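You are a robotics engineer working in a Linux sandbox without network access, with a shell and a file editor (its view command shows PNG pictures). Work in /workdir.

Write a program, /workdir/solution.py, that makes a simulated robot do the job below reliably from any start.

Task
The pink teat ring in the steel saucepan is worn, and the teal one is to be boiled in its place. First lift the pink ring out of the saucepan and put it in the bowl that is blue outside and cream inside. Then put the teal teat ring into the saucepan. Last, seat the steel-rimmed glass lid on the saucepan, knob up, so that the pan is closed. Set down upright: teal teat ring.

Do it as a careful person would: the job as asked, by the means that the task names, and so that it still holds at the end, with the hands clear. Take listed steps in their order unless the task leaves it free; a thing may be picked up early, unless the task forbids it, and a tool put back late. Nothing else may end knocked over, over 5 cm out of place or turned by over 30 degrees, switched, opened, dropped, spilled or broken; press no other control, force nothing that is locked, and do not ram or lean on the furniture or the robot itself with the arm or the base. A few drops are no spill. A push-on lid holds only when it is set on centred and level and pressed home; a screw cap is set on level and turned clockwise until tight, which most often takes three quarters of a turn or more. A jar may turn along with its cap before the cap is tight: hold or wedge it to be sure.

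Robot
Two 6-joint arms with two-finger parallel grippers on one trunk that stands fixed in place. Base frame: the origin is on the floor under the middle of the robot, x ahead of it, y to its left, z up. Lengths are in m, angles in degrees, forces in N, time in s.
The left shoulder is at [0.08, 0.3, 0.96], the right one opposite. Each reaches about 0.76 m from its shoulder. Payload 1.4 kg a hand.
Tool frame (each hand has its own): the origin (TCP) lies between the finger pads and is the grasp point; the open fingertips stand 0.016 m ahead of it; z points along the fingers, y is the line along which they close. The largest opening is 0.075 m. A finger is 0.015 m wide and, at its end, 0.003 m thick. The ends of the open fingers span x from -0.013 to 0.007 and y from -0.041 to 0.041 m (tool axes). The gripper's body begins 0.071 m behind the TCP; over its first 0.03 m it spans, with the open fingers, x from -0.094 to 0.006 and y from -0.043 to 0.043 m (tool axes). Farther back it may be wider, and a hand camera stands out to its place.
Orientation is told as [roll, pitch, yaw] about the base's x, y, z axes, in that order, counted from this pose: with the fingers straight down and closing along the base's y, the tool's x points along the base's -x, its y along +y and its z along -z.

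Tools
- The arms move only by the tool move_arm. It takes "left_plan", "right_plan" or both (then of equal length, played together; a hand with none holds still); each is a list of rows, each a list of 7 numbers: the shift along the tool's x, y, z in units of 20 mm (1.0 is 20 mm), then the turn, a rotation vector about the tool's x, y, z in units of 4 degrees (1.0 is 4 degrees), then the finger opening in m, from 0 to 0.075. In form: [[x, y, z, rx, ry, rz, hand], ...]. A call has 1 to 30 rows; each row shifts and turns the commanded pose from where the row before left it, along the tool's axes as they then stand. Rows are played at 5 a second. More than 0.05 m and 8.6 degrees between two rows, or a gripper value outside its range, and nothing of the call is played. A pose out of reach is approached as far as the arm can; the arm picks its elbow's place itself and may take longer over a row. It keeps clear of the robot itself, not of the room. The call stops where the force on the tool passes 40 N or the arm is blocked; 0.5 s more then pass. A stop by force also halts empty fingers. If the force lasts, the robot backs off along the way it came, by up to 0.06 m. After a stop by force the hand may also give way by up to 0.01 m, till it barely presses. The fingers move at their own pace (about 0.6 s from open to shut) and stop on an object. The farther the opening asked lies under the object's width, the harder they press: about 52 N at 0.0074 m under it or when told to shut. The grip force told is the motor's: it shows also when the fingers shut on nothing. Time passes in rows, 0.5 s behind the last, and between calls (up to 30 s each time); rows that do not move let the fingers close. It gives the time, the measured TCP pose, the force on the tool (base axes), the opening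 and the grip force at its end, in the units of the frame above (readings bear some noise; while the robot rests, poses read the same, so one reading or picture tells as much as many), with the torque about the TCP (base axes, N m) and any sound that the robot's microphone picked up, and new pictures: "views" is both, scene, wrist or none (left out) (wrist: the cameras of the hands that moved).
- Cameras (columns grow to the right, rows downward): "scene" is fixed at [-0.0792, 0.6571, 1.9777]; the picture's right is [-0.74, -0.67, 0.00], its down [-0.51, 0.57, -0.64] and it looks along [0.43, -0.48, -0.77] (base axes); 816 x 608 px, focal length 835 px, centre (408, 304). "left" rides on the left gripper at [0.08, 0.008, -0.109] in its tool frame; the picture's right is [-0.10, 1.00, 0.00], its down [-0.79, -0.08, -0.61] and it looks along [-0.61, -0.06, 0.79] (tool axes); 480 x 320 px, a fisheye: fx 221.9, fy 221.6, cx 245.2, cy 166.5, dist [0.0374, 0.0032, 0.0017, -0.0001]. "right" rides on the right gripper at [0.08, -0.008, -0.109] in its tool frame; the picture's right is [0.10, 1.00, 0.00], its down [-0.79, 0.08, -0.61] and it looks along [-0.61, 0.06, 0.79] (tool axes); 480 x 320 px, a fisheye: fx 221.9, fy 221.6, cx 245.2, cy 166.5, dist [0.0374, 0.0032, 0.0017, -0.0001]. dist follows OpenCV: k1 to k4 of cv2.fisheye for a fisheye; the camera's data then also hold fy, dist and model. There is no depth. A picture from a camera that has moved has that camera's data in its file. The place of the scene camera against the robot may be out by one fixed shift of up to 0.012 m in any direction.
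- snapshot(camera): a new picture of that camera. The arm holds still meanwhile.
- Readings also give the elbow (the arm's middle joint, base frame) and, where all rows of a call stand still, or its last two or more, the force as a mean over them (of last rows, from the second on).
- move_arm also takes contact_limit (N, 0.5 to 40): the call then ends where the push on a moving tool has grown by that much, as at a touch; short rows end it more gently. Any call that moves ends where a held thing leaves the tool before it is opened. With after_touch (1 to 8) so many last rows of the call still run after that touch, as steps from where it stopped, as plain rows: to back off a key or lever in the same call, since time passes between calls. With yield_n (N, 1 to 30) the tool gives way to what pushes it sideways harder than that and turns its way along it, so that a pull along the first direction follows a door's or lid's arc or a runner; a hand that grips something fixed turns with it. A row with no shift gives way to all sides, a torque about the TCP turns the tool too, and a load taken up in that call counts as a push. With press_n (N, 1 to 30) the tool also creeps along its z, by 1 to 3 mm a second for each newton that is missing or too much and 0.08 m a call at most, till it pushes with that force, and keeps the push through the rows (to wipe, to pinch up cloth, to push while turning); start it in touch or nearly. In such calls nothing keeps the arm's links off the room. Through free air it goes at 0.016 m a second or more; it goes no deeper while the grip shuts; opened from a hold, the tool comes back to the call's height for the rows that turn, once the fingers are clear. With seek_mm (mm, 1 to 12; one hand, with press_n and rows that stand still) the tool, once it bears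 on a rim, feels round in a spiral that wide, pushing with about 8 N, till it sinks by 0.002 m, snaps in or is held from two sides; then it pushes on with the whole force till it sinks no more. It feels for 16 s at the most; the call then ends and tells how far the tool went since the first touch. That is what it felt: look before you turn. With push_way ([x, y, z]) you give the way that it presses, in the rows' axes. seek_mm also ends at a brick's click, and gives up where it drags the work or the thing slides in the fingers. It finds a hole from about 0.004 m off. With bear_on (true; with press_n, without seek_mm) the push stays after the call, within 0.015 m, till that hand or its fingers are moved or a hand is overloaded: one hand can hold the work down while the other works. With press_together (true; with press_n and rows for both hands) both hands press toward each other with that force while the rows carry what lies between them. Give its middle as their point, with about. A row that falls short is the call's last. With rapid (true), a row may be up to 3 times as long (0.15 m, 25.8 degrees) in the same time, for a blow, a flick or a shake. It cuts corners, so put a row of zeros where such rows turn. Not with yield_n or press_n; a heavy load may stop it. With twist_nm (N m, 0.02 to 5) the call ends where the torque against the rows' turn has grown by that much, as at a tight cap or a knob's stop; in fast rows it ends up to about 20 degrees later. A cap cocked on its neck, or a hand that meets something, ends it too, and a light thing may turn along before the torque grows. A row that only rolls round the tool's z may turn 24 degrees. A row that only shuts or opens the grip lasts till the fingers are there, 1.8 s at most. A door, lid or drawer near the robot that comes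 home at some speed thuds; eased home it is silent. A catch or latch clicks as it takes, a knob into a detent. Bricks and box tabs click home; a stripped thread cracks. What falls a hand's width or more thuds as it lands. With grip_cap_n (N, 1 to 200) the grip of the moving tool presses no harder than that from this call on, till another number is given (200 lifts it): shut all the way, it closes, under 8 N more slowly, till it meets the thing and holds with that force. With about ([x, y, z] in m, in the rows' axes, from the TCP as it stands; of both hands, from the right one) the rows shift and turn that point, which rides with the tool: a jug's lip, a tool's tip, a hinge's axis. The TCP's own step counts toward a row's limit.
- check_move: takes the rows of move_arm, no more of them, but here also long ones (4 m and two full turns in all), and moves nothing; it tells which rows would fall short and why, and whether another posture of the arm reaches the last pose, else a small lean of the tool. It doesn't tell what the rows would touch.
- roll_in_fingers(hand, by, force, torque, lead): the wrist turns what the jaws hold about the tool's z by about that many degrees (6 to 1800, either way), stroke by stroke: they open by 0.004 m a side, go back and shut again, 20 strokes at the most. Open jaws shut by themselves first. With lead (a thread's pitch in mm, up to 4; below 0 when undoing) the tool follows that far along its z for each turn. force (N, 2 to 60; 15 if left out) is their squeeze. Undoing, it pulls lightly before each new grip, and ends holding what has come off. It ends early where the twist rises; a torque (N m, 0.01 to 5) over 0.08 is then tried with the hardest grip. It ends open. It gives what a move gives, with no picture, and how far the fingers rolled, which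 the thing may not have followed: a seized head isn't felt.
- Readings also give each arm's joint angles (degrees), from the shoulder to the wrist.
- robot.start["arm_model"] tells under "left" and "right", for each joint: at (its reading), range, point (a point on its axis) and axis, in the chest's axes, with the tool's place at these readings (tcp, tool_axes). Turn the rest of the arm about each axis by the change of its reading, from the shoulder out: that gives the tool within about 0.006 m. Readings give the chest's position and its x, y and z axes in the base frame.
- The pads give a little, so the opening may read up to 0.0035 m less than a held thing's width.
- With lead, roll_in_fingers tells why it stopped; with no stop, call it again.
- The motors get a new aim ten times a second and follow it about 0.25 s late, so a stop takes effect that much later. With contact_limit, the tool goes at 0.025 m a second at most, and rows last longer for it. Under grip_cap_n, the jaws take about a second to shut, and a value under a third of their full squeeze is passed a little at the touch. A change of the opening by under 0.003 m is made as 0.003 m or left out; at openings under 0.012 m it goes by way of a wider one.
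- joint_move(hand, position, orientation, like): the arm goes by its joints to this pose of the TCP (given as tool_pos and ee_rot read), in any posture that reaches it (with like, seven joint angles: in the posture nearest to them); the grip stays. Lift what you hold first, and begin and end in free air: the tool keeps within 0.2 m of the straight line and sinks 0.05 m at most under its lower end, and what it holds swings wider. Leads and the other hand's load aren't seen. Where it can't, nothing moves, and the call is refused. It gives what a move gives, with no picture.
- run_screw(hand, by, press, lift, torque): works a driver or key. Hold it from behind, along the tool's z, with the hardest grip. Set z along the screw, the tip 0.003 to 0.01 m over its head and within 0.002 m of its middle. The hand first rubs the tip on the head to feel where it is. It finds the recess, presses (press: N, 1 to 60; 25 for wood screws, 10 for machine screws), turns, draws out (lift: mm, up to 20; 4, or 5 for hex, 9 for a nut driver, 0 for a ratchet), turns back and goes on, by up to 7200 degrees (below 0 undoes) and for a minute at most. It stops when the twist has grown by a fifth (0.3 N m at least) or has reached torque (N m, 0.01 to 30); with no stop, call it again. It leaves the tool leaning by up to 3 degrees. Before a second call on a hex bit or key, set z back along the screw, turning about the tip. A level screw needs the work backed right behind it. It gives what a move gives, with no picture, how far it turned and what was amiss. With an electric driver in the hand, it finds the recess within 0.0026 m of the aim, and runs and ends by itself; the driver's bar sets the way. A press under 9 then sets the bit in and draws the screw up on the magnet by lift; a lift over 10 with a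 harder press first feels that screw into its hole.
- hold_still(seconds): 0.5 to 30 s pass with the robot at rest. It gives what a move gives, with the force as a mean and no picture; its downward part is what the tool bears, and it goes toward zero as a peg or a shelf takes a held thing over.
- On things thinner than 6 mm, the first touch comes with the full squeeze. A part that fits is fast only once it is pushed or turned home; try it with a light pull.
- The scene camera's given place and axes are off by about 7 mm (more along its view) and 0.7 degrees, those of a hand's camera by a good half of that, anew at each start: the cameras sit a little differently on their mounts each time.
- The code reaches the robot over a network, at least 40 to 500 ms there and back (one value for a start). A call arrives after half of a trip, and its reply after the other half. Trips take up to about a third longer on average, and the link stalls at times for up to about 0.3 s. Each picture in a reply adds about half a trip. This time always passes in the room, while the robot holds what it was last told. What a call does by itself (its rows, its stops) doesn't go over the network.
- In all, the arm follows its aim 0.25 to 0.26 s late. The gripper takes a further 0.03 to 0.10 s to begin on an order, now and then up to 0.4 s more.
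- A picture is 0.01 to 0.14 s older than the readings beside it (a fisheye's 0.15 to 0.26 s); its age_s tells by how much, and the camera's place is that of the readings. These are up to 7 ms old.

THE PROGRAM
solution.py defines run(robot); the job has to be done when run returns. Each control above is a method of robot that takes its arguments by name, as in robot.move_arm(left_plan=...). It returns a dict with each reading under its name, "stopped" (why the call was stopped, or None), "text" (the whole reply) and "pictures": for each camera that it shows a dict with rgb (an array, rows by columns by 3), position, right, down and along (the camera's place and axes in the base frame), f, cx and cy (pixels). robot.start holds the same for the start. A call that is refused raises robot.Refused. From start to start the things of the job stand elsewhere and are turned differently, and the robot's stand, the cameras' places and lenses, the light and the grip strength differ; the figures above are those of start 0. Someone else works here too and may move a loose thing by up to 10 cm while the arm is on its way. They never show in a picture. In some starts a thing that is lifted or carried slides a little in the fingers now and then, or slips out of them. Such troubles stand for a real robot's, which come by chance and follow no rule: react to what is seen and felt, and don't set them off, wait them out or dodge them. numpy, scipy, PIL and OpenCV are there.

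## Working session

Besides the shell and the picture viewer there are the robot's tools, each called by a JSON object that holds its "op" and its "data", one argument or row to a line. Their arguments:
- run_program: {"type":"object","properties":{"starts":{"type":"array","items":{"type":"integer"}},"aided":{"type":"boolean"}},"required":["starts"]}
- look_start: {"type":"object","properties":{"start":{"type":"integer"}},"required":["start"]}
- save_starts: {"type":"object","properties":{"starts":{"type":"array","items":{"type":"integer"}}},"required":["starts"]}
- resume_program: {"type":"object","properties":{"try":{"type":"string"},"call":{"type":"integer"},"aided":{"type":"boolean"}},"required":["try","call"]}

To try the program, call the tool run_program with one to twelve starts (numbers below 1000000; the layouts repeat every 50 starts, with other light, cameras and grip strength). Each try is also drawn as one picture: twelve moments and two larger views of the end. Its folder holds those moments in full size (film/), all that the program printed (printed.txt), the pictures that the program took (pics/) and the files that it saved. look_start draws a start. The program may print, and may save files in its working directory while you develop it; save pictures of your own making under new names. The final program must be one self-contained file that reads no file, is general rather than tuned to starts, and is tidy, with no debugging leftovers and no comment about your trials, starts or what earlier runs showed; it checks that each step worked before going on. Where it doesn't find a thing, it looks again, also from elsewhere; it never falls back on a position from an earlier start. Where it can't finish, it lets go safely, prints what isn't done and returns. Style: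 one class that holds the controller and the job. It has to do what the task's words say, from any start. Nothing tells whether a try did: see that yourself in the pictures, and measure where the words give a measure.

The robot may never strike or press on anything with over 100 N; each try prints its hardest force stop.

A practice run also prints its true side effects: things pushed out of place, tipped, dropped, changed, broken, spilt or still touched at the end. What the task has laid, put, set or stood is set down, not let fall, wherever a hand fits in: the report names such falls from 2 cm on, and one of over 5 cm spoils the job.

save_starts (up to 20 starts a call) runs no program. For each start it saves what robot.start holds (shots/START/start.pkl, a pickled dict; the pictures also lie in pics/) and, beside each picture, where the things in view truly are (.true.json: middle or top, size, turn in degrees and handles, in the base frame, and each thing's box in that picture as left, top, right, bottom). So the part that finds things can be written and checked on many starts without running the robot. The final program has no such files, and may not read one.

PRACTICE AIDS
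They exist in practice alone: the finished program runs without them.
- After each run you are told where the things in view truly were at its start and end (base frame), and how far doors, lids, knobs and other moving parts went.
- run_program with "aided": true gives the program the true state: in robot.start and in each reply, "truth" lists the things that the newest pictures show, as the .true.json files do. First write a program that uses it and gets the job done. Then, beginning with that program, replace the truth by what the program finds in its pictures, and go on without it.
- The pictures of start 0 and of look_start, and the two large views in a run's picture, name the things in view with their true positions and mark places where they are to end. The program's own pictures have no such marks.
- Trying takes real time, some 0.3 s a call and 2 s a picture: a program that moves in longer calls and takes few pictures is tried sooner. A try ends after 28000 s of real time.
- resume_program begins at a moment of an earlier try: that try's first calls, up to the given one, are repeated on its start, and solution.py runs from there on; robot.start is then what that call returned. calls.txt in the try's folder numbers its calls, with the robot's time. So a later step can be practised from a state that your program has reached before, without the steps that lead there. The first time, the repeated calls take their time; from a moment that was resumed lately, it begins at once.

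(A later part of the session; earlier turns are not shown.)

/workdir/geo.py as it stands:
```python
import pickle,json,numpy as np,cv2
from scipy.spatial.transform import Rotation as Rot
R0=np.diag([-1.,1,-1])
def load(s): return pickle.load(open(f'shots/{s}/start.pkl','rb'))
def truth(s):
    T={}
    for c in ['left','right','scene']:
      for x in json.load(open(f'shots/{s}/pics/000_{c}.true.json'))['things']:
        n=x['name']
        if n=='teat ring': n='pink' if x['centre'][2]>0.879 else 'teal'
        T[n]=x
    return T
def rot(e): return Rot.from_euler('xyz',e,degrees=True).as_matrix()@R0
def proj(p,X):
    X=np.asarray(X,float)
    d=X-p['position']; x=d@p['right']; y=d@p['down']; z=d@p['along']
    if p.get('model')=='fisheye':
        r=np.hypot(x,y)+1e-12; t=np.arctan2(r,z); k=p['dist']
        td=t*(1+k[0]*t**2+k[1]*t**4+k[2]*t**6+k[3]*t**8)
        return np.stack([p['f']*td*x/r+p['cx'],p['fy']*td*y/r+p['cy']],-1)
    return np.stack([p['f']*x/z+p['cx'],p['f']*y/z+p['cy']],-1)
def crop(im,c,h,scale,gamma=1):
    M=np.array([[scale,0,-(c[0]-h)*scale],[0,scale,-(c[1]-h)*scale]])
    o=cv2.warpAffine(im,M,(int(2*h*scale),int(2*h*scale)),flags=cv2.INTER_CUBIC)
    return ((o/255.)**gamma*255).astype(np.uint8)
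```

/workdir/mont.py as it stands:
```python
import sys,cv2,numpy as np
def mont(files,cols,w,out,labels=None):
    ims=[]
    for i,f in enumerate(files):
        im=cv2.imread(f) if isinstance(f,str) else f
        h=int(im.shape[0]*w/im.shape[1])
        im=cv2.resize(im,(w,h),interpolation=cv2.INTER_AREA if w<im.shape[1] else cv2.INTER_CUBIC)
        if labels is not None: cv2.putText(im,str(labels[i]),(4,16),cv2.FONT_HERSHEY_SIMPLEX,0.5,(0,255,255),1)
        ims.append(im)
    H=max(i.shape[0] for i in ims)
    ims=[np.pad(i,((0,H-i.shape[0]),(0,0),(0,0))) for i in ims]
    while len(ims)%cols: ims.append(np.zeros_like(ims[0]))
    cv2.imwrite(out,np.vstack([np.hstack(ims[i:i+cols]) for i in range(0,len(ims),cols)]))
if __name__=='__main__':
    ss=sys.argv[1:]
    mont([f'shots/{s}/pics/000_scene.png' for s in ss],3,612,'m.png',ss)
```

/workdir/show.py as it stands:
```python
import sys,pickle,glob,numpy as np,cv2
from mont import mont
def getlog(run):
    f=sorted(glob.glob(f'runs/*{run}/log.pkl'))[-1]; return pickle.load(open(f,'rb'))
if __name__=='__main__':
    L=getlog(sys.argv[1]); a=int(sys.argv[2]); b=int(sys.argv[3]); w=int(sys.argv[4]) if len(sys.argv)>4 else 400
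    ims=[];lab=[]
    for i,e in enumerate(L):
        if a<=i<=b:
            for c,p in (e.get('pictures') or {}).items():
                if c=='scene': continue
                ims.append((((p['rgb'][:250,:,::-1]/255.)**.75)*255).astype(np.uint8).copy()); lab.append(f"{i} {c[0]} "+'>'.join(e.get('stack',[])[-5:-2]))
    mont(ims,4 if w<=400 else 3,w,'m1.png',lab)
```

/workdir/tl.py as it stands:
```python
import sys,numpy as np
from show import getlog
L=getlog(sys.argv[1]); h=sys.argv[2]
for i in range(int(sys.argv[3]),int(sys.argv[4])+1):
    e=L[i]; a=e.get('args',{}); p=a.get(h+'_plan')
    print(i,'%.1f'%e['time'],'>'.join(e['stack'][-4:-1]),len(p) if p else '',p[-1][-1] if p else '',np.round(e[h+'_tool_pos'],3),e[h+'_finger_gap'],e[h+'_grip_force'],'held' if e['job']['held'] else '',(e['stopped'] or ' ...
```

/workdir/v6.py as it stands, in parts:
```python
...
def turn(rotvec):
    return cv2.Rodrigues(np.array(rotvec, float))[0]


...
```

```bash
cd /workdir && cat runs/019_start320/out.txt | cut -c1-170 | head -90; cat kin.py lag.py t_g.py
```

```text
locate bowl 0.0 True s0.95 [ 7.6 -9.7  1.2] [0. 0. 1.]
locate bowl 0.0 True s1.07 [-0.1  0.1 -0. ] [0. 0. 1.]
locate pan 0.0 True s0.97 [ 2.3 -8.9 -1.8] [0. 0. 1.]
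locate pan 0.0 True s1.07 [-0.1 -0.2 -0.1] [0. 0. 1.]
locate pink 0.0 True s1.13 [-0.4  0.1  0.1] [0. 0. 1.]
check pink [ 50.2 195.6  -0.4] 0.0
pink plan 0.0 24.0 0.0 cost 2.4 reach 0.0194 room 0.0273
pink 0.07 True s1.14 [ 1.6 -2.3  0.1] [0. 0. 1.] err [ 0.6  1.7 -0.2]
pink 0.042 True s1.15 [0.1 0.4 0. ] [0. 0. 1.] err [-0.9 -1.4 10.6]
pink 0.018 True s1.04 [-0.6  0.5  0.1] [0. 0. 1.] err [ 0.5 -0.3  0. ]
pink 0.0 False s0.00 [0.4 0.6 0.7] [0. 0. 1.] err [-1.6 -2.1 -4.4]
NOTE pink final [-5.1  1.2 -3.4]
pink 0.0 False s0.00 [-0.6  0.9 -0.2] [0. 0. 1.] err [2.7 1.5 1. ]
NOTE pink final [ 3.4  1.2 -0.2]
  held not seen
  held [6.1 0.2 6.8] [-24.3  -0.  -51.6] s0.95 0.0101
pink release 0.0 26.0 0.0 cost 0.0 reach 0.1182 room 0.0324 off 0.8
pink release 0.0 26.0 0.0 cost 0.0 reach 0.1182 room 0.0324 off 0.8
  held [ 6.  -0.   7.1] [-23.8  -0.3 -51.8] s0.96 0.0101
put 0.13 True s1.06 [-0.  -2.7  0.2] err [-0.9  0.9  4.9]
STOPPED 37 stopped in row 4 (right hand): the held thing left the tool; the commanded pose is now the measured one
NOTE lost pink
locate pink 0.0 True s0.89 [  8.3 -13.9   0.9] [-0.89  0.42 -0.17]
locate pink 0.0 True s0.89 [-0.1 -0.1 -0.1] [-0.89  0.43 -0.17]
check pink [-5.4  2.9 23.8] 99.6
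pink rescue plan collar [0.] [84.] left 41.0 cost 21.9 reach 0.0636 room 0.0089
pink rescue plan dome [0.] [84.] left 41.0 cost 65.8 reach 0.0710 room 0.0035
pink 0.07 True s0.94 [-0.1 -2.2  0.3] [-0.94  0.3  -0.16] err [0.6 2.  1.7]
pink 0.042 True s0.93 [-0.7  2.5  0.4] [-0.95  0.26 -0.16] err [ 1.8 -1.6  3.1]
pink 0.018 True s0.77 [-1.6  1.8  0.5] [-0.97  0.18 -0.16] err [-0.4  0.1  0.2]
pink 0.0 True s0.71 [ 0.7 -0.4  0.6] [-0.98  0.14 -0.16] err [-0.3 -0.2 -0.1]
NOTE pink final [-1.2 -0.1 -0.4]
  held [11.6 -0.8 -4.6] [ 39.1 -18.8 -36.9] s0.80 0.045
STOPPED 57 stopped in row 10 (right hand): the held thing left the tool; the commanded pose is now the measured one
NOTE lost pink
locate pink 0.0 True s1.02 [  9.1 -15.2  -4.9] [ 0.91 -0.37 -0.19]
locate pink 0.0 True s1.02 [ 0.1 -0.3  0.1] [ 0.91 -0.36 -0.19]
check pink [-6.4 -8.1 23.9] 100.7
pink rescue plan collar [-6.] [120.] left 68.0 cost 19.9 reach 0.0535 room 0.0095
pink rescue plan dome [0.] [132.] left 80.0 cost 26.0 reach 0.1064 room 0.0111
pink 0.07 True s0.92 [-0.2 -1.   0.7] [ 0.9  -0.4  -0.18] err [0.7 2.9 1.1]
pink 0.042 True s0.93 [-1.   0.7  0. ] [ 0.9  -0.39 -0.18] err [ 1.1 -0.7  3. ]
pink 0.018 True s0.92 [-0.5  0.5  0.2] [ 0.91 -0.38 -0.18] err [-0.9 -0.6  0.7]
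pink 0.0 True s0.94 [-0.3 -0.2  0.2] [ 0.91 -0.38 -0.18] err [-0.2 -0.9  0.3]
NOTE pink final [ 0.3  0.7 -0.1]
  held [-1.  -0.4  6. ] [-49.7  -0.6  27.8] s0.93 0.0445
  held [ 1.8 -1.6  3.3] [-50.   -3.6  27.2] s0.96 0.0439
pink release 0.0 20.0 5.0 cost 55.5 reach 0.0903 room 0.0123 off 98.7
pink release 0.0 20.0 5.0 cost 55.5 reach 0.0903 room 0.0123 off 98.7
  held [ 1.6 -1.5  3.2] [-49.8  -3.6  27.5] s0.97 0.0439
put 0.13 True s1.04 [ 0.7 -0.9 -1.3] err [ 3.1  0.1 -3.9]
  held [ 1.6 -1.3  3.3] [-49.6  -2.6  28. ] s0.97 0.0439
put 0.07 True s1.02 [ 0.3  1.6 -0.3] err [-0.8  0.1  7.8]
  held [ 0.6 -1.4  5. ] [-49.3  -3.3  28.4] s0.95 0.0439
put 0.042 True s1.03 [-0.1  1.5 -0.5] err [ 0.2 -0.3  0.5]
down 0.018 err [-0.7 -0.3 -1.5]
down -0.003 err [-3.6 -0.5  1.1]
locate pink 0.0 True s0.92 [-12.4  -4.5  27.1] [ 0.89  0.06 -0.45]
locate pink 0.0 True s0.91 [-0.   0.2  0.2] [ 0.89  0.06 -0.45]
check pink [-11.7  -2.3  26.6] 116.9
locate pan 0.0 True s1.00 [  2.1   3.5 -11.6] [0. 0. 1.]
locate pan 0.0 True s1.10 [-0.1 -0.3 -0. ] [0. 0. 1.]
locate lid 0.0 True s0.87 [  6.1 -14.4 -11.2] [0. 0. 1.]
locate lid 0.0 True s0.96 [-0.1 -0.  -0.2] [0. 0. 1.]
locate teal 0.0 True s1.11 [  4.2 -16.6 -12.6] [0. 0. 1.]
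locate teal 0.0 True s1.11 [ 0.  -0.1 -0. ] [0. 0. 1.]
check teal [171.3 192.2  -5. ] 0.0
teal plan 0.0 46.0 0.0 cost 10.6 reach 0.0194 room 0.0440
teal 0.07 True s1.15 [ 6.4  3.5 -5.1] [0. 0. 1.] err [ 3.6 -1.7  6.1]
teal 0.042 True s1.15 [1.4 2.  0.5] [0. 0. 1.] err [-5.1 -1.7 -4.3]
teal 0.018 True s1.15 [-0.1  0.6  0.4] [0. 0. 1.] err [3.1 0.4 1.5]
teal 0.0 True s1.17 [ 0.5 -0.8  0.9] [0. 0. 1.] err [-2.6  0.7 -3.9]
NOTE teal final [-5.8 -0.8 -0.9]
teal 0.0 True s1.17 [ 0.8 -0.5 -0.4] [0. 0. 1.] err [ 4.3 -0.6  3.9]
NOTE teal final [ 5.7 -0.6  0.4]
teal 0.0 True s1.15 [-0.5 -1.   0. ] [0. 0. 1.] err [ -3.4   0.8 -13.1]
NOTE teal final [-11.8  -1.1  -6.8]
locate teal 0.0 True s1.12 [-7.1 -2.6  3.7] [0. 0. 1.]
locate teal 0.0 True s1.12 [-0.  0.  0.] [0. 0. 1.]
check teal [172.6 193.5  -5. ] 0.0
teal plan 0.0 46.0 0.0 cost 10.6 reach 0.0184 room 0.0441
teal 0.07 True s1.14 [ 7.2  4.5 -6.4] [0. 0. 1.] err [2.8 0.7 4.5]
teal 0.042 True s1.15 [-0.5 -0.5  1.6] [0. 0. 1.] err [-2.5  0.1 -4.1]
teal 0.018 True s1.16 [-0.7  0.6  1.3] [0. 0. 1.] err [-1.7  0.4 -1.2]
teal 0.0 True s1.16 [1.4 0.5 0.1] [0. 0. 1.] err [ 5.9 -1.   7.5]
NOTE teal final [8.7 0.7 1.5]
teal 0.0 True s1.13 [ 1.3 -1.1 -0.4] [0. 0. 1.] err [ -5.3   0.7 -19.4]
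NOTE teal final [-18.4  -0.5  -8.6]
teal 0.0 True s1.16 [-1.3  0.7 -1.4] [0. 0. 1.] err [2.2 0.  2.6]
NOTE teal final [ 5.4 -0.   0.3]
import numpy as np
from job import *
from show import getlog
def model(L,h):
    m=L[0]['arm_model'][h]; return m
def fk(m,q):
    T=np.eye(4)
    for j,a in zip(m['joints'],q):
        R=turn(np.array(j['axis'])*np.radians(a-j['at'])); p=np.array(j['point'])
        X=np.eye(4); X[:3,:3]=R; X[:3,3]=p-R@p; T=T@X
    return T[:3,:3]@m['tcp']+T[:3,3]+[0,0,.96], T[:3,:3]@np.array(m['tool_axes']).T
def ik(m,p,A,q0):
    q0=np.array(q0,float); idx=[i for i in range(len(q0)) if i!=2] if len(q0)==7 else list(range(6))
    def f(x):
        q=q0.copy(); q[idx]=x; a,B=fk(m,q); return np.r_[(a-p)*5,Rotation.from_matrix(A.T@B).as_rotvec()]
    q=q0.copy(); q[idx]=least_squares(f,q0[idx]).x; return q
def rd(e,h): return np.array(e[h+'_tool_pos']),Rotation.from_euler("xyz",e[h+"_ee_rot"],degrees=True).as_matrix()@FINGERS_DOWN
def commanded(L,h):
    p,A=rd(L[0],h); out=[(p,A)]
    for e in L[1:]:
        for r in e['args'].get(h+'_plan',[]):
            p=p+A@np.array(r[:3])*.02; A=A@turn(np.radians(np.array(r[3:6])*4))
        if e['stopped'] and h+'_plan' in e['args']: p,A=rd(e,h)
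        out.append((p,A))
    return out
if __name__=='__main__':
    import sys
    L=getlog(sys.argv[1]); h=sys.argv[2]; m=model(L,h); C=commanded(L,h); np.set_printoptions(suppress=True,linewidth=200,precision=2)
    pq=None
    for i in range(int(sys.argv[3]),int(sys.argv[4])):
        e=L[i]
        if e['stack'][-2]=='look': continue
        q=np.array(e[h+'_joint angles']); qc=ik(m,*C[i],q); qm=ik(m,*rd(e,h),q); k=[0,1,3,4,5,6]
        if pq is not None: print(i,e['stack'][-3][:5],'dcmd',np.round(qc-pq,1)[k],'lag',np.round(qm-qc,1)[k],'off',np.round((rd(e,h)[0]-C[i][0])*1000).astype(int))
        pq=qc
import sys,numpy as np
from show import getlog
from kin import *
from geo import rot
np.set_printoptions(precision=2,suppress=True,linewidth=150)
def lags(L,h):
    arm=Arm(L[0],h); q0=np.radians(L[0][h+'_joint angles'])[J]
    p=np.array(L[0][h+'_tool_pos']);R=rot(L[0][h+'_ee_rot']); prev=q0; out=[]
    for i,e in enumerate(L):
        if e['call']!='move_arm' or h+'_plan' not in e['args']: continue
        rows=np.array(e['args'][h+'_plan'])
        for r in rows: p=p+R@r[:3]*.02; R=R@rv(np.radians(r[3:6]*4))
        q=np.radians(e[h+'_joint angles'])[J]; qc,err=arm.ik(p,R,q)
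        pf,Rf=arm.fk(q)
        out.append((i,np.abs(rows[:,:6]).sum()>0,np.degrees(q-prev),np.degrees(q-qc),(pf-e[h+'_tool_pos'])*1000,np.degrees(q))); prev=q
    return out
if __name__=='__main__':
    L=getlog(sys.argv[1]); h=sys.argv[2]
    for i,m,dq,e,d,q in lags(L,h):
        if int(sys.argv[3])<=i<=int(sys.argv[4]): print(i,'M' if m else ' ',' '.join('%6.1f'%v for v in dq),'|',' '.join('%5.2f'%v for v in e),'|',np.round(d,1))
import glob,sys,re,pickle,numpy as np
for d in sum([sorted(glob.glob(f'runs/{n}_*')) for n in sys.argv[2:]],[]):
    t=open(d+'/out.txt').read().split('\n'); L=pickle.load(open(d+'/log.pkl','rb'))
    nm=sys.argv[1]
    ii=[i for i,e in enumerate(L) if i and e['stack'][-3:-1]==['pick','set_grip'] and (L[i+1]['job']['held'] or [0])[0]==nm]
    h='right' if nm=='pink' else 'left'
    for k,l in enumerate(t):
        if l.startswith(f'NOTE {nm} final'):
            nx=[x for x in t[k+1:k+3] if 'held [' in x]
            if nx and ii:
                i=ii.pop(0); mv=(np.array(L[i][h+'_tool_pos'])-L[i-1][h+'_tool_pos'])*1000
                pl=[x for x in t[:k] if x.startswith(nm+' plan')][-1].split()[2:5]
                print(d[5:],pl,l[15:].strip(),'moved',np.round(mv).astype(int),L[i][h+'_finger_gap'],L[i][h+'_grip_force'],nx[0][7:])
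```

```bash
cd /workdir && python tl.py 019_start320 right 18 110 | cut -c1-170
```

```text
18 27.8 clear_pan>transfer>set_grip 3 0.045 [ 0.464 -0.017  1.044] 0.045 0.0   
19 28.6 confirm>see>look 1 0.045 [ 0.464 -0.017  1.044] 0.045 0.1   
20 30.1 pick>travel>move 2 0.045 [ 0.452 -0.045  1.03 ] 0.045 0.0   
21 31.5 pick>approach>move 4 0.045 [ 0.462 -0.04   0.979] 0.045 0.1   
22 32.3 approach>see>look 1 0.045 [ 0.462 -0.04   0.979] 0.045 0.1   
23 33.7 pick>approach>move 3 0.045 [ 0.478 -0.035  0.962] 0.045 0.0   
24 34.5 approach>see>look 1 0.045 [ 0.478 -0.035  0.962] 0.045 0.1   
25 35.9 pick>approach>move 3 0.045 [ 0.491 -0.026  0.927] 0.045 0.0   
26 36.7 approach>see>look 1 0.045 [ 0.491 -0.026  0.927] 0.045 0.1   
27 37.9 pick>approach>move 2 0.045 [ 0.499 -0.021  0.905] 0.045 0.1   
28 38.7 approach>see>look 1 0.045 [ 0.499 -0.021  0.905] 0.045 0.1   
29 40.3 pick>approach>move 1 0.045 [ 0.503 -0.017  0.911] 0.045 0.0   
30 41.1 approach>see>look 1 0.045 [ 0.503 -0.016  0.911] 0.045 0.0   
31 44.9 pick>grasp>set_grip 3 0.0 [ 0.504 -0.016  0.912] 0.0103 10.3   
32 45.7 pick>grasp>look 1 0.0 [ 0.504 -0.016  0.912] 0.0101 10.8   
33 48.7 pick>lift>move 10 0.0 [ 0.457 -0.047  1.024] 0.0101 10.8 held  
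34 49.5 transfer>pick>look 1 0.0 [ 0.457 -0.047  1.024] 0.0101 10.7 held  
35 52.6 put>lower>move 10 0.0 [ 0.393 -0.224  1.047] 0.0101 10.6 held  
36 53.4 lower>see>look 1 0.0 [ 0.393 -0.224  1.047] 0.0101 10.6 held  
37 55.4 put>lower>move 4 0.0 [ 0.406 -0.224  0.99 ] 0.0002 0.0 held stopped in row 4 (right hand): 
38 56.6 put>lower>move 3 0.0 [ 0.406 -0.224  0.99 ] 0.0002 0.0 held  
39 58.0 put>lift>move 4 0.0 [ 0.375 -0.231  1.028] 0.0002 0.1   
40 59.6 clear_pan>transfer>set_grip 3 0.045 [ 0.376 -0.231  1.03 ] 0.0448 0.0   
41 61.4 rest>travel>move 6 0.045 [ 0.262 -0.329  1.055] 0.0448 0.1   Traceback (most recent call last):
  File "/workdir/tl.py", line 6, in <module>
    print(i,'%.1f'%e['time'],'>'.join(e['stack'][-4:-1]),len(p) if p else '',p[-1][-1] if p else '',np.round(e[h+'_tool_pos'],3),e[h+'_finger_gap'],e[h+'_grip_force'],'held' if e['job']['held'] else '',(e['stopped'] or '')[:30],e.get('sound') or e.get('sounds') or '')
                   ~^^^^^^^^
KeyError: 'time'
```

```bash
cd /workdir && sed -i "s/    e=L\[i\]; a=/    e=L[i]\n    if 'time' not in e: print(i,e['call']); continue\n    a=/" tl.py && python tl.py 019_start320 right 42 85 | cut -c1-170; python - <<'E'
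from show import *
L=getlog('019_start320')
prev=None
for i,e in enumerate(L[:95]):
    for t in e.get('truth') or []:
        if 'spare' in t['name'] and 'ring' in t['name'] or 'bowl' in t['name']:
            s=(t['name'],tuple(np.round(t['centre'],3)),t['tilt'])
            if i>30 and 'ring' in t['name']: print(i,s)
E
```

```text
42 snapshot
43 64.8 go_and_face>travel>move 6 0.045 [ 0.394 -0.219  1.03 ] 0.0448 0.0   
44 65.6 confirm>see>look 1 0.045 [ 0.394 -0.219  1.03 ] 0.0448 0.1   
45 67.8 confirm>see>look 1 0.045 [ 0.394 -0.219  1.03 ] 0.0448 0.0   
46 71.4 pick>travel>move 8 0.062 [ 0.399 -0.186  1.038] 0.0619 0.0   
47 73.2 pick>approach>move 6 0.062 [ 0.407 -0.19   0.958] 0.0619 0.1   
48 74.0 approach>see>look 1 0.062 [ 0.407 -0.19   0.958] 0.0619 0.1   
49 75.5 pick>approach>move 3 0.062 [ 0.419 -0.203  0.932] 0.0619 0.2   
50 76.3 approach>see>look 1 0.062 [ 0.419 -0.203  0.932] 0.0619 0.0   
51 77.6 pick>approach>move 2 0.062 [ 0.424 -0.203  0.905] 0.0619 0.2   
52 78.4 approach>see>look 1 0.062 [ 0.424 -0.203  0.905] 0.0619 0.1   
53 79.8 pick>approach>move 2 0.062 [ 0.43  -0.206  0.888] 0.0619 0.1   
54 80.5 approach>see>look 1 0.062 [ 0.43  -0.206  0.887] 0.0619 0.1   
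55 83.2 pick>grasp>set_grip 3 0.0 [ 0.43  -0.206  0.886] 0.045 14.5   
56 84.0 pick>grasp>look 1 0.0 [ 0.43  -0.206  0.886] 0.045 14.5   
57 87.7 pick>lift>move 10 0.0 [ 0.429 -0.205  1.032] 0.0295 0.0 held stopped in row 10 (right hand) 
58 88.9 pick>lift>move 3 0.0 [ 0.429 -0.205  1.032] 0.0114 0.1 held  
59 89.7 transfer>pick>look 1 0.0 [ 0.429 -0.206  1.032] 0.0 2.8 held  
60 91.2 clear_pan>transfer>set_grip 3 0.045 [ 0.429 -0.206  1.032] 0.0446 0.0   
61 93.5 rest>travel>move 8 0.045 [ 0.262 -0.33   1.05 ] 0.0446 0.0   
62 snapshot
63 96.6 go_and_face>travel>move 6 0.045 [ 0.396 -0.217  1.036] 0.0446 0.1   
64 97.4 confirm>see>look 1 0.045 [ 0.397 -0.217  1.036] 0.0446 0.0   
65 99.5 confirm>see>look 1 0.045 [ 0.397 -0.217  1.036] 0.0446 0.0   
66 102.7 pick>travel>move 7 0.062 [ 0.415 -0.195  1.037] 0.0617 0.0   
67 104.5 pick>approach>move 6 0.062 [ 0.424 -0.199  0.957] 0.0617 0.0   
68 105.3 approach>see>look 1 0.062 [ 0.424 -0.199  0.957] 0.0617 0.1   
69 106.7 pick>approach>move 3 0.062 [ 0.437 -0.214  0.932] 0.0617 0.0   
70 107.5 approach>see>look 1 0.062 [ 0.437 -0.214  0.932] 0.0617 0.1   
71 108.7 pick>approach>move 2 0.062 [ 0.444 -0.22   0.906] 0.0617 0.1   
72 109.5 approach>see>look 1 0.062 [ 0.444 -0.22   0.906] 0.0617 0.0   
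73 110.7 pick>approach>move 2 0.062 [ 0.452 -0.226  0.888] 0.0617 0.1   
74 111.5 approach>see>look 1 0.062 [ 0.452 -0.226  0.888] 0.0617 0.0   
75 114.1 pick>grasp>set_grip 3 0.0 [ 0.452 -0.226  0.884] 0.0445 14.1   
76 114.9 pick>grasp>look 1 0.0 [ 0.452 -0.226  0.884] 0.0445 13.6   
77 117.9 pick>lift>move 11 0.0 [ 0.45  -0.226  1.033] 0.0439 10.7 held  
78 118.7 transfer>pick>look 1 0.0 [ 0.45  -0.226  1.033] 0.0439 10.5 held  
79 121.0 put>lower>move 6 0.0 [ 0.406 -0.223  1.012] 0.0439 11.1 held  
80 121.8 lower>see>look 1 0.0 [ 0.406 -0.223  1.012] 0.0439 11.1 held  
81 123.3 put>lower>move 3 0.0 [ 0.412 -0.221  0.962] 0.0439 11.1 held  
82 124.1 lower>see>look 1 0.0 [ 0.412 -0.222  0.962] 0.0439 11.3 held  
83 125.3 put>lower>move 2 0.0 [ 0.428 -0.217  0.926] 0.0439 11.3 held  
84 126.1 lower>see>look 1 0.0 [ 0.428 -0.217  0.926] 0.0439 11.0 held  
85 127.5 lower>touch_down>move 3 0.0 [ 0.438 -0.213  0.901] 0.0439 11.9 held  
```

```bash
cd /workdir && python show.py 019_start320 34 82 400; ls runs/019_start320; cat runs/019_start320/printed.txt | head; cat geo.py
```

```text
calls.txt
film
film.png
log.pkl
out.txt
pics
printed.txt
solution.py
import pickle,json,numpy as np,cv2
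from scipy.spatial.transform import Rotation as Rot
R0=np.diag([-1.,1,-1])
def load(s): return pickle.load(open(f'shots/{s}/start.pkl','rb'))
def truth(s):
    T={}
    for c in ['left','right','scene']:
      for x in json.load(open(f'shots/{s}/pics/000_{c}.true.json'))['things']:
        n=x['name']
        if n=='teat ring': n='pink' if x['centre'][2]>0.879 else 'teal'
        T[n]=x
    return T
def rot(e): return Rot.from_euler('xyz',e,degrees=True).as_matrix()@R0
def proj(p,X):
    X=np.asarray(X,float)
    d=X-p['position']; x=d@p['right']; y=d@p['down']; z=d@p['along']
    if p.get('model')=='fisheye':
        r=np.hypot(x,y)+1e-12; t=np.arctan2(r,z); k=p['dist']
        td=t*(1+k[0]*t**2+k[1]*t**4+k[2]*t**6+k[3]*t**8)
        return np.stack([p['f']*td*x/r+p['cx'],p['fy']*td*y/r+p['cy']],-1)
    return np.stack([p['f']*x/z+p['cx'],p['f']*y/z+p['cy']],-1)
def crop(im,c,h,scale,gamma=1):
    M=np.array([[scale,0,-(c[0]-h)*scale],[0,scale,-(c[1]-h)*scale]])
    o=cv2.warpAffine(im,M,(int(2*h*scale),int(2*h*scale)),flags=cv2.INTER_CUBIC)
    return ((o/255.)**gamma*255).astype(np.uint8)
```

View /workdir/m1.png

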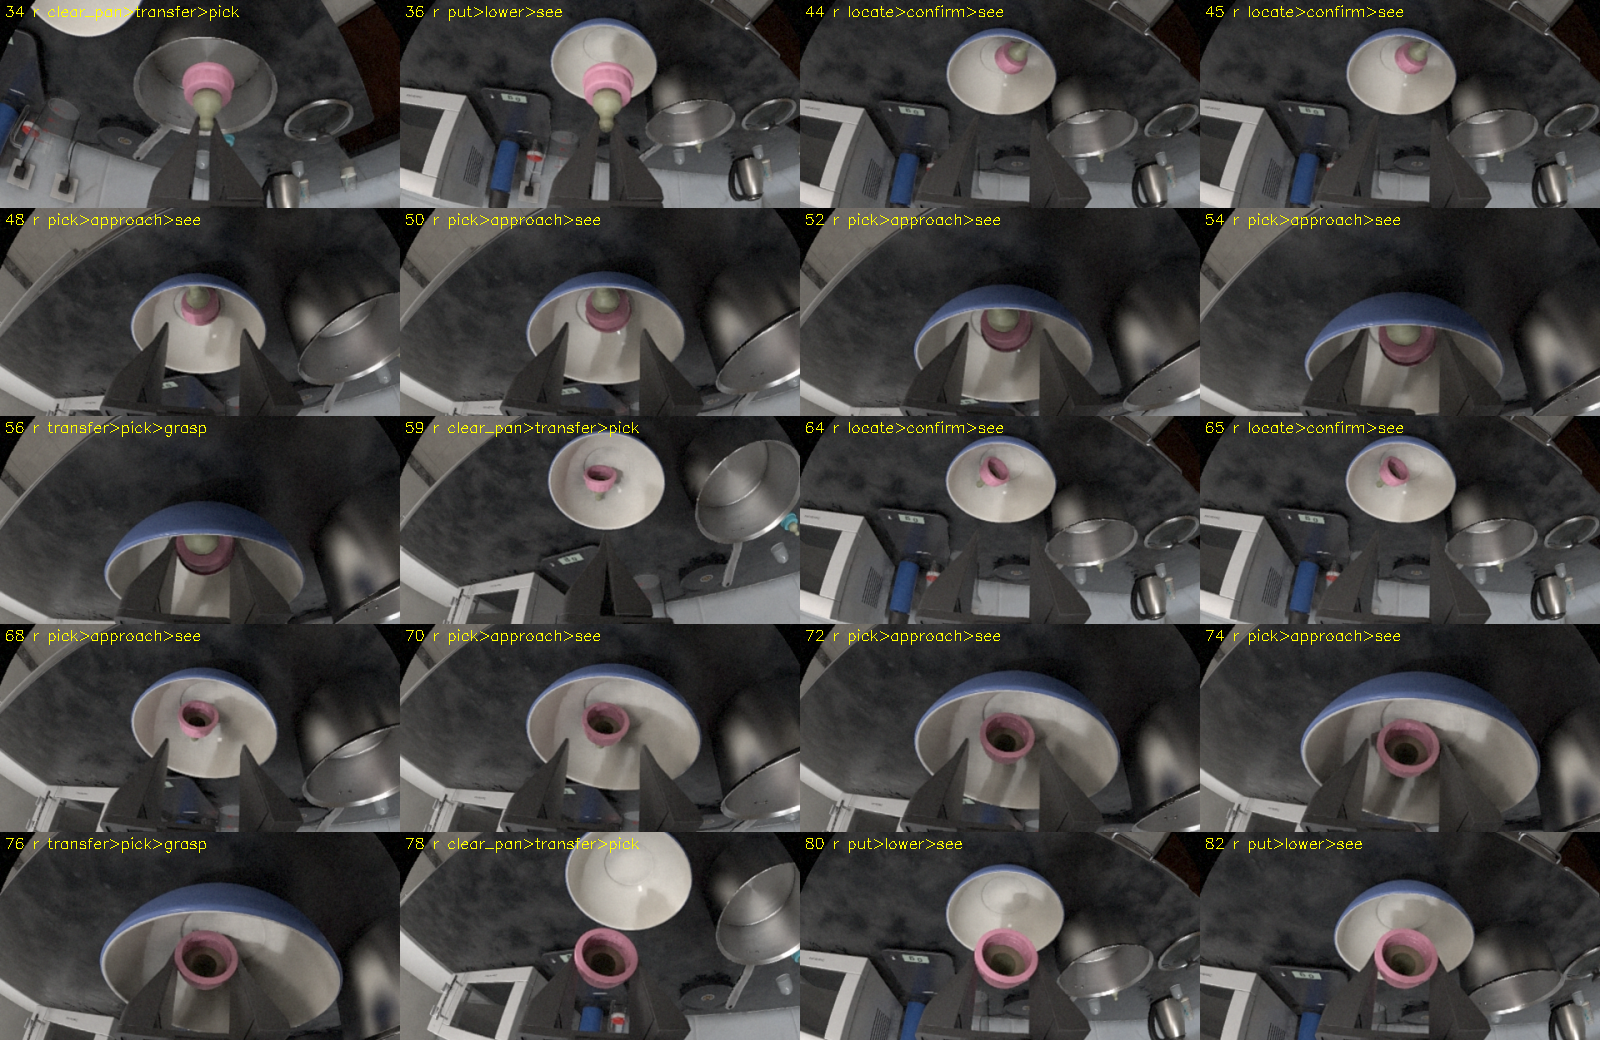

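```bash
cd /workdir && python tl.py 019_start320 right 85 95 | cut -c1-170; python - <<'E'
from show import *
L=getlog('019_start320')
for i,e in enumerate(L[:100]):
    if i>30:
        for t in e.get('truth') or []:
            if 'ring' in t['name'] and t['centre'][1]<0: print(i,t['name'],tuple(np.round(t['centre'],3).tolist()),t['tilt'])
        if e.get('text') and ('thud' in e['text'] or 'sound' in e['text']): print(i,[l for l in e['text'].split('\n') if 'thud' in l or 'sound' in l])
E
```

```text
85 127.5 lower>touch_down>move 3 0.0 [ 0.438 -0.213  0.901] 0.0439 11.9 held  
86 128.7 lower>touch_down>move 3 0.0 [ 0.445 -0.211  0.882] 0.0439 10.7 held  
87 130.6 put>let_go>set_grip 3 0.062 [ 0.445 -0.212  0.883] 0.0617 0.1   
88 133.4 let_go>lift>move 11 0.062 [ 0.403 -0.222  1.022] 0.0617 0.1   
89 135.4 clear_pan>transfer>set_grip 3 0.045 [ 0.403 -0.222  1.024] 0.0467 0.0   
90 136.2 confirm>see>look 1 0.045 [ 0.403 -0.222  1.024] 0.0467 0.1   
91 138.4 confirm>see>look 1 0.045 [ 0.403 -0.222  1.024] 0.0467 0.1   
92 141.7 rest>travel>move 7 0.045 [ 0.262 -0.331  1.052] 0.0467 0.0   
93 144.8 go_and_face>travel>move   [ 0.262 -0.331  1.052] 0.0467 0.1   
94 145.7 confirm>see>look   [ 0.262 -0.331  1.052] 0.0467 0.0   
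95 146.7 confirm>see>look   [ 0.262 -0.331  1.052] 0.0467 0.0   
31 teat ring (0.501, -0.021, 0.881) 0
31 measuring jug (0.83, -0.247, 0.922) 0
32 teat ring (0.501, -0.021, 0.881) 0
32 measuring jug (0.83, -0.247, 0.922) 0
33 teat ring (0.453, -0.051, 0.994) 2
33 measuring jug (0.83, -0.247, 0.922) 0
34 teat ring (0.453, -0.051, 0.994) 2
34 measuring jug (0.83, -0.247, 0.922) 0
35 teat ring (0.389, -0.223, 1.018) 1
36 teat ring (0.389, -0.223, 1.018) 1
37 teat ring (0.41, -0.2, 0.888) 72
37 measuring jug (0.83, -0.247, 0.922) 0
38 teat ring (0.41, -0.2, 0.888) 72
38 measuring jug (0.83, -0.247, 0.922) 0
39 teat ring (0.41, -0.2, 0.888) 72
40 teat ring (0.41, -0.2, 0.888) 72
41 teat ring (0.41, -0.2, 0.888) 72
42 teat ring (0.41, -0.2, 0.888) 72
43 teat ring (0.41, -0.2, 0.888) 72
44 teat ring (0.41, -0.2, 0.888) 72
45 teat ring (0.41, -0.2, 0.888) 72
46 teat ring (0.41, -0.2, 0.888) 72
47 teat ring (0.41, -0.2, 0.888) 72
47 measuring jug (0.83, -0.247, 0.922) 0
48 teat ring (0.41, -0.2, 0.888) 72
48 measuring jug (0.83, -0.247, 0.922) 0
49 teat ring (0.41, -0.2, 0.888) 72
49 measuring jug (0.83, -0.247, 0.922) 0
50 teat ring (0.41, -0.2, 0.888) 72
50 measuring jug (0.83, -0.247, 0.922) 0
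51 teat ring (0.41, -0.2, 0.888) 72
51 measuring jug (0.83, -0.247, 0.922) 0
52 teat ring (0.41, -0.2, 0.888) 72
52 measuring jug (0.83, -0.247, 0.922) 0
53 teat ring (0.41, -0.2, 0.888) 72
53 measuring jug (0.83, -0.247, 0.922) 0
54 teat ring (0.41, -0.2, 0.888) 72
54 measuring jug (0.83, -0.247, 0.922) 0
55 teat ring (0.41, -0.202, 0.888) 72
55 measuring jug (0.83, -0.247, 0.922) 0
56 teat ring (0.41, -0.202, 0.888) 72
56 measuring jug (0.83, -0.247, 0.922) 0
57 teat ring (0.463, -0.231, 0.879) 96
57 measuring jug (0.83, -0.247, 0.922) 0
57 ['heard: thud']
58 teat ring (0.463, -0.231, 0.879) 96
58 measuring jug (0.83, -0.247, 0.922) 0
59 teat ring (0.463, -0.231, 0.879) 96
59 measuring jug (0.83, -0.247, 0.922) 0
60 teat ring (0.463, -0.231, 0.879) 96
60 measuring jug (0.83, -0.247, 0.922) 0
61 teat ring (0.463, -0.231, 0.879) 96
62 teat ring (0.463, -0.231, 0.879) 96
63 teat ring (0.463, -0.231, 0.879) 96
64 teat ring (0.463, -0.231, 0.879) 96
65 teat ring (0.463, -0.231, 0.879) 96
66 teat ring (0.463, -0.231, 0.879) 96
66 measuring jug (0.83, -0.247, 0.922) 0
67 teat ring (0.463, -0.231, 0.879) 96
67 measuring jug (0.83, -0.247, 0.922) 0
68 teat ring (0.463, -0.231, 0.879) 96
68 measuring jug (0.83, -0.247, 0.922) 0
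69 teat ring (0.463, -0.231, 0.879) 96
69 measuring jug (0.83, -0.247, 0.922) 0
70 teat ring (0.463, -0.231, 0.879) 96
70 measuring jug (0.83, -0.247, 0.922) 0
71 teat ring (0.463, -0.231, 0.879) 96
71 measuring jug (0.83, -0.247, 0.922) 0
72 teat ring (0.463, -0.231, 0.879) 96
72 measuring jug (0.83, -0.247, 0.922) 0
73 teat ring (0.463, -0.231, 0.879) 96
73 measuring jug (0.83, -0.247, 0.922) 0
74 teat ring (0.463, -0.231, 0.879) 96
74 measuring jug (0.83, -0.247, 0.922) 0
75 teat ring (0.463, -0.233, 0.879) 96
75 measuring jug (0.83, -0.247, 0.922) 0
76 teat ring (0.463, -0.233, 0.879) 96
76 measuring jug (0.83, -0.247, 0.922) 0
77 teat ring (0.459, -0.234, 1.028) 95
77 measuring jug (0.83, -0.247, 0.922) 0
78 teat ring (0.459, -0.234, 1.028) 95
78 measuring jug (0.83, -0.247, 0.922) 0
79 teat ring (0.417, -0.223, 1.007) 95
79 measuring jug (0.83, -0.247, 0.922) 0
80 teat ring (0.417, -0.223, 1.007) 95
80 measuring jug (0.83, -0.247, 0.922) 0
81 teat ring (0.423, -0.222, 0.958) 94
81 measuring jug (0.83, -0.247, 0.922) 0
82 teat ring (0.423, -0.222, 0.957) 94
82 measuring jug (0.83, -0.247, 0.922) 0
83 teat ring (0.439, -0.219, 0.922) 95
83 measuring jug (0.83, -0.247, 0.922) 0
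84 teat ring (0.439, -0.219, 0.922) 95
84 measuring jug (0.83, -0.247, 0.922) 0
85 teat ring (0.45, -0.216, 0.896) 95
85 measuring jug (0.83, -0.247, 0.922) 0
86 teat ring (0.456, -0.214, 0.877) 101
86 measuring jug (0.83, -0.247, 0.922) 0
87 teat ring (0.459, -0.213, 0.873) 115
87 measuring jug (0.83, -0.247, 0.922) 0
88 teat ring (0.459, -0.213, 0.873) 115
88 measuring jug (0.83, -0.247, 0.922) 0
89 teat ring (0.459, -0.213, 0.873) 115
89 measuring jug (0.83, -0.247, 0.922) 0
90 teat ring (0.459, -0.213, 0.873) 115
90 measuring jug (0.83, -0.247, 0.922) 0
91 teat ring (0.459, -0.213, 0.873) 115
91 measuring jug (0.83, -0.247, 0.922) 0
92 teat ring (0.459, -0.213, 0.873) 115
93 teat ring (0.459, -0.213, 0.873) 115
94 teat ring (0.459, -0.213, 0.873) 115
95 teat ring (0.459, -0.213, 0.873) 115
96 teat ring (0.459, -0.213, 0.873) 115
97 teat ring (0.459, -0.213, 0.873) 115
98 teat ring (0.459, -0.213, 0.873) 115
99 teat ring (0.459, -0.213, 0.873) 115
```

```bash
cd /workdir && python - <<'E'
import re
s=open('kin.py').read()
s=s.replace("""    for j,a in zip(m['joints'],q):
        R=turn(np.array(j['axis'])*np.radians(a-j['at'])); p=np.array(j['point'])""","""    for at,p,ax,a in zip(m['at'],m['point'],m['axis'],q):
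        R=turn(np.array(ax)*np.radians(a-at)); p=np.array(p)""")
s=s.replace("for r in e['args'].get","for r in e['args'].get").replace("if e['stopped'] and","if e.get('stopped') and").replace("if e['stack'][-2]=='look': continue","if e['stack'][-2]=='look' or 'time' not in e: continue")
open('kin.py','w').write(s)
from show import *
L=getlog('019_start320')
print(L[0]['arm_model']['left'])
print(L[100]['text'])
E
python kin.py 019_start320 left 92 160
```

```text
{'at': [-0.29, 26.49, 0.0, 92.43, 62.04, 90.41, -0.25], 'range': [[-148.0, 173.0], [-88.0, 118.0], [0.0, 0.0], [2.0, 175.0], [-88.0, 88.0], [2.0, 178.0], [-118.0, 118.0]], 'point': [[0.06, 0.3, -0.0409], [0.08, 0.3001, 0.0], [0.08, 0.3001, 0.0], [0.1977, 0.3007, 0.2363], [0.4412, 0.3019, 0.1703], [0.4795, 0.3021, 0.0957], [0.4394, 0.3022, 0.061]], 'axis': [[0.0, 0.0, -1.0], [-0.0051, 1.0, 0.0], [0.0, 0.0, 0.0], [-0.0051, 1.0, 0.0], [-0.0051, 1.0, 0.0], [0.9998, 0.0051, -0.0168], [0.0168, -0.007, 0.9998]], 'slides': [False, False, False, False, False, False, False], 'tcp': [0.3932, 0.3031, -0.0692], 'tool_axes': [[-0.9999, -0.0007, 0.0168], [-0.0006, 1.0, 0.007], [-0.0168, 0.007, -0.9998]]}
time: 155.0
left_tool_pos: [0.5285, 0.2134, 1.0385]
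left_ee_rot: [0.7, -29.3, -9.6]
left_force: [-8.6, 1.9, -4.3]
left_wrist_torque: [-0.02, 0.02, 0.05]
left_finger_gap: 0.045
left_grip_force: 0.2
left_joint angles: [10.8, 32.0, 0.0, 51.9, 66.8, 91.3, 1.1]
left_elbow: [0.2172, 0.27, 1.1839]
right_tool_pos: [0.2621, -0.3309, 1.0519]
right_ee_rot: [-0.6, -26.2, -7.9]
right_force: [1.0, 1.8, 1.3]
right_wrist_torque: [-0.04, -0.01, -0.03]
right_finger_gap: 0.0467
right_grip_force: 0.1
right_joint angles: [-8.2, -26.4, 0.0, 109.1, 71.1, 90.4, -0.3]
right_elbow: [-0.0361, -0.286, 1.196]
left joints allow a turn about the tool's z of: [120.0, -120.0]
chest position: [-0.0002, -0.0001, 0.96]
chest axes: [[1.0, 0.0, 0.0], [0.0, 1.0, 0.0], [0.0, 0.0, 1.0]]
93 trave dcmd [ 45.2  63.4 -65.5  -1.8   0.5   1.6] lag [-0.2 -0.2 -1.   0.2  0.9  0.4] off [3 2 7]
96 trave dcmd [-34.8 -42.1  52.9   0.1   1.5  -0.1] lag [ 0.3  0.7 -1.2 -0.2  0.5  0.4] off [6 0 3]
99 trans dcmd [ 0. -0.  0. -0.  0.  0.] lag [ 0.1  0.7 -1.2 -0.2  0.2  0.2] off [6 0 3]
100 trave dcmd [  9.1  35.9 -42.5  -3.6  -0.7  -0.2] lag [-0.1  0.5 -1.7  1.   0.5  0.4] off [1 2 5]
103 trave dcmd [  0.6   8.5  -5.8 -15.1  -0.7  -1.1] lag [-0.1  0.3 -1.9  1.4  0.4  0.2] off [0 2 6]
104 appro dcmd [  0.    1.4  12.8 -14.4   0.1  -0. ] lag [-0.1  0.1 -2.4  1.2  0.2  0.1] off [ 4  1 12]
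106 appro dcmd [-0.6  6.4 -2.2 -4.3 -0.4 -0.5] lag [ 0.2 -0.3 -1.2  1.4  0.4  0.1] off [ 0 -1  8]
108 appro dcmd [ -0.5   8.  -10.1   2.2  -0.3  -0.4] lag [ 0.1 -0.  -1.8  1.   0.5  0.1] off [ 3  0 10]
110 appro dcmd [ 0.1  3.8 -2.9 -1.   0.   0.1] lag [ 0.   0.2 -1.9  1.7  0.4  0. ] off [0 1 6]
112 appro dcmd [ 0.1  1.5 -3.9  2.4  0.1  0.1] lag [ 0.   0.5 -2.7  1.1  0.4 -0. ] off [ 5  0 10]
114 appro dcmd [ 0.1 -1.6  4.1 -2.5  0.   0. ] lag [ 0.   1.  -1.5  0.7  0.3 -0.1] off [ 2  1 -3]
116 lift dcmd [ -0.2 -18.   -2.1  20.1  -0.1  -0.2] lag [ 0.   1.8 -2.1  0.9  0.4 -0. ] off [ 4  1 -6]
117 trans dcmd [-0.  0. -0.  0. -0. -0.] lag [ 0.1  1.6 -2.   0.7  0.4 -0. ] off [ 4  0 -4]
118 trave dcmd [ 1.3 -6.9  7.1 11.3  1.1  1.8] lag [-0.1  0.7 -0.7 -0.5 -0.1 -0.2] off [ 5  0 -1]
121 trave dcmd [ -0.4   5.3  -4.2 -12.6  -0.1  -0.6] lag [ 0.2  0.6 -2.8  2.   0.3  0.5] off [ 0 -2  8]
122 appro dcmd [ -0.3   1.8  14.1 -15.8  -0.2  -0.7] lag [ 0.1 -0.1 -2.5  1.6  0.2  0.5] off [ 3 -2 14]
124 appro dcmd [-0.5  7.1 -3.5 -3.6 -0.3 -0.4] lag [ 0.2  0.1 -2.2  2.   0.4  0.5] off [ 1 -1  9]
126 appro dcmd [ 0.   6.8 -8.2  1.4  0.   0. ] lag [ 0.1 -0.2 -1.5  1.8  0.3  0.4] off [-1  0  8]
128 appro dcmd [-0.   5.8 -7.4  1.6 -0.  -0. ] lag [ 0.1  0.7 -4.   2.4  0.3  0.4] off [ 4 -1 13]
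130 appro dcmd [-0.1 -2.1  5.6 -3.5 -0.1 -0.1] lag [ 0.1  1.6 -2.7  2.1  0.2  0.4] off [ 0 -1 -4]
132 appro dcmd [  0.1   3.2 -10.6   7.3   0.    0. ] lag [ 0.1  2.8 -6.4  3.8  0.4  0.5] off [ 3 -1  4]
134 lift dcmd [ -0.1 -18.4   2.7  15.7  -0.1  -0.1] lag [ 0.   2.4 -3.4  1.4  0.3  0.4] off [ 5 -1 -4]
135 trans dcmd [ 0.  0. -0.  0.  0.  0.] lag [ 0.   2.4 -3.3  1.4  0.3  0.4] off [ 5 -1 -5]
136 trave dcmd [  1.1 -10.1  12.8   8.7   0.8   1.3] lag [-0.3  0.8 -0.3 -0.5 -0.2 -0.3] off [ 4  1 -4]
139 trave dcmd [  0.1   6.3  -7.6 -11.1   0.   -0.2] lag [-0.1  0.2 -1.6  1.5  0.1  0.1] off [-2  2  4]
140 appro dcmd [ -0.2   1.8  14.8 -16.1  -0.4  -0.2] lag [-0.1 -0.6 -1.6  0.7  0.3  0.2] off [ 3  1 14]
142 appro dcmd [-0.7  5.8 -0.1 -5.8 -0.5 -0.5] lag [ 0.2 -0.3 -1.8  1.   0.4  0.2] off [ 3 -2 13]
144 appro dcmd [-0.4  5.9 -6.   0.  -0.2 -0.3] lag [ 0.2 -0.3 -0.7  1.   0.6  0.3] off [-1  0  5]
146 appro dcmd [ 0.1  6.5 -9.9  3.4  0.1  0.1] lag [ 0.   0.2 -2.9  1.4  0.4  0.1] off [ 5  0 14]
148 appro dcmd [ 0.  -2.2  6.4 -4.3  0.   0. ] lag [ 0.   0.9 -0.8  0.8  0.4  0.1] off [-1  1 -6]
150 appro dcmd [  0.2   5.8 -15.9  10.1   0.2   0.2] lag [-0.2  1.8 -4.6  2.6  0.3 -0. ] off [3 2 5]
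152 lift dcmd [ -0.1 -18.6   1.8  16.8  -0.1  -0.1] lag [-0.1  1.6 -1.9  0.3  0.3 -0. ] off [ 5  0 -4]
153 trans dcmd [0. 0. 0. 0. 0. 0.] lag [-0.1  1.6 -1.9  0.3  0.3 -0. ] off [ 5  0 -4]
154 trave dcmd [ 1.  -3.5  6.9 12.8  0.7  1.4] lag [-0.3  1.9 -3.1  0.8  0.   0.1] off [7 1 0]
157 trave dcmd [ -0.1  -2.2   4.7 -18.1  -0.1  -0.8] lag [-0.1  1.8 -3.3  1.8  0.2  0.2] off [3 0 0]
158 appro dcmd [ -0.2   1.1  13.3 -15.2  -0.2  -0.2] lag [ 0.2  0.2 -2.4  1.2  0.5  0.4] off [ 3 -2 12]
```

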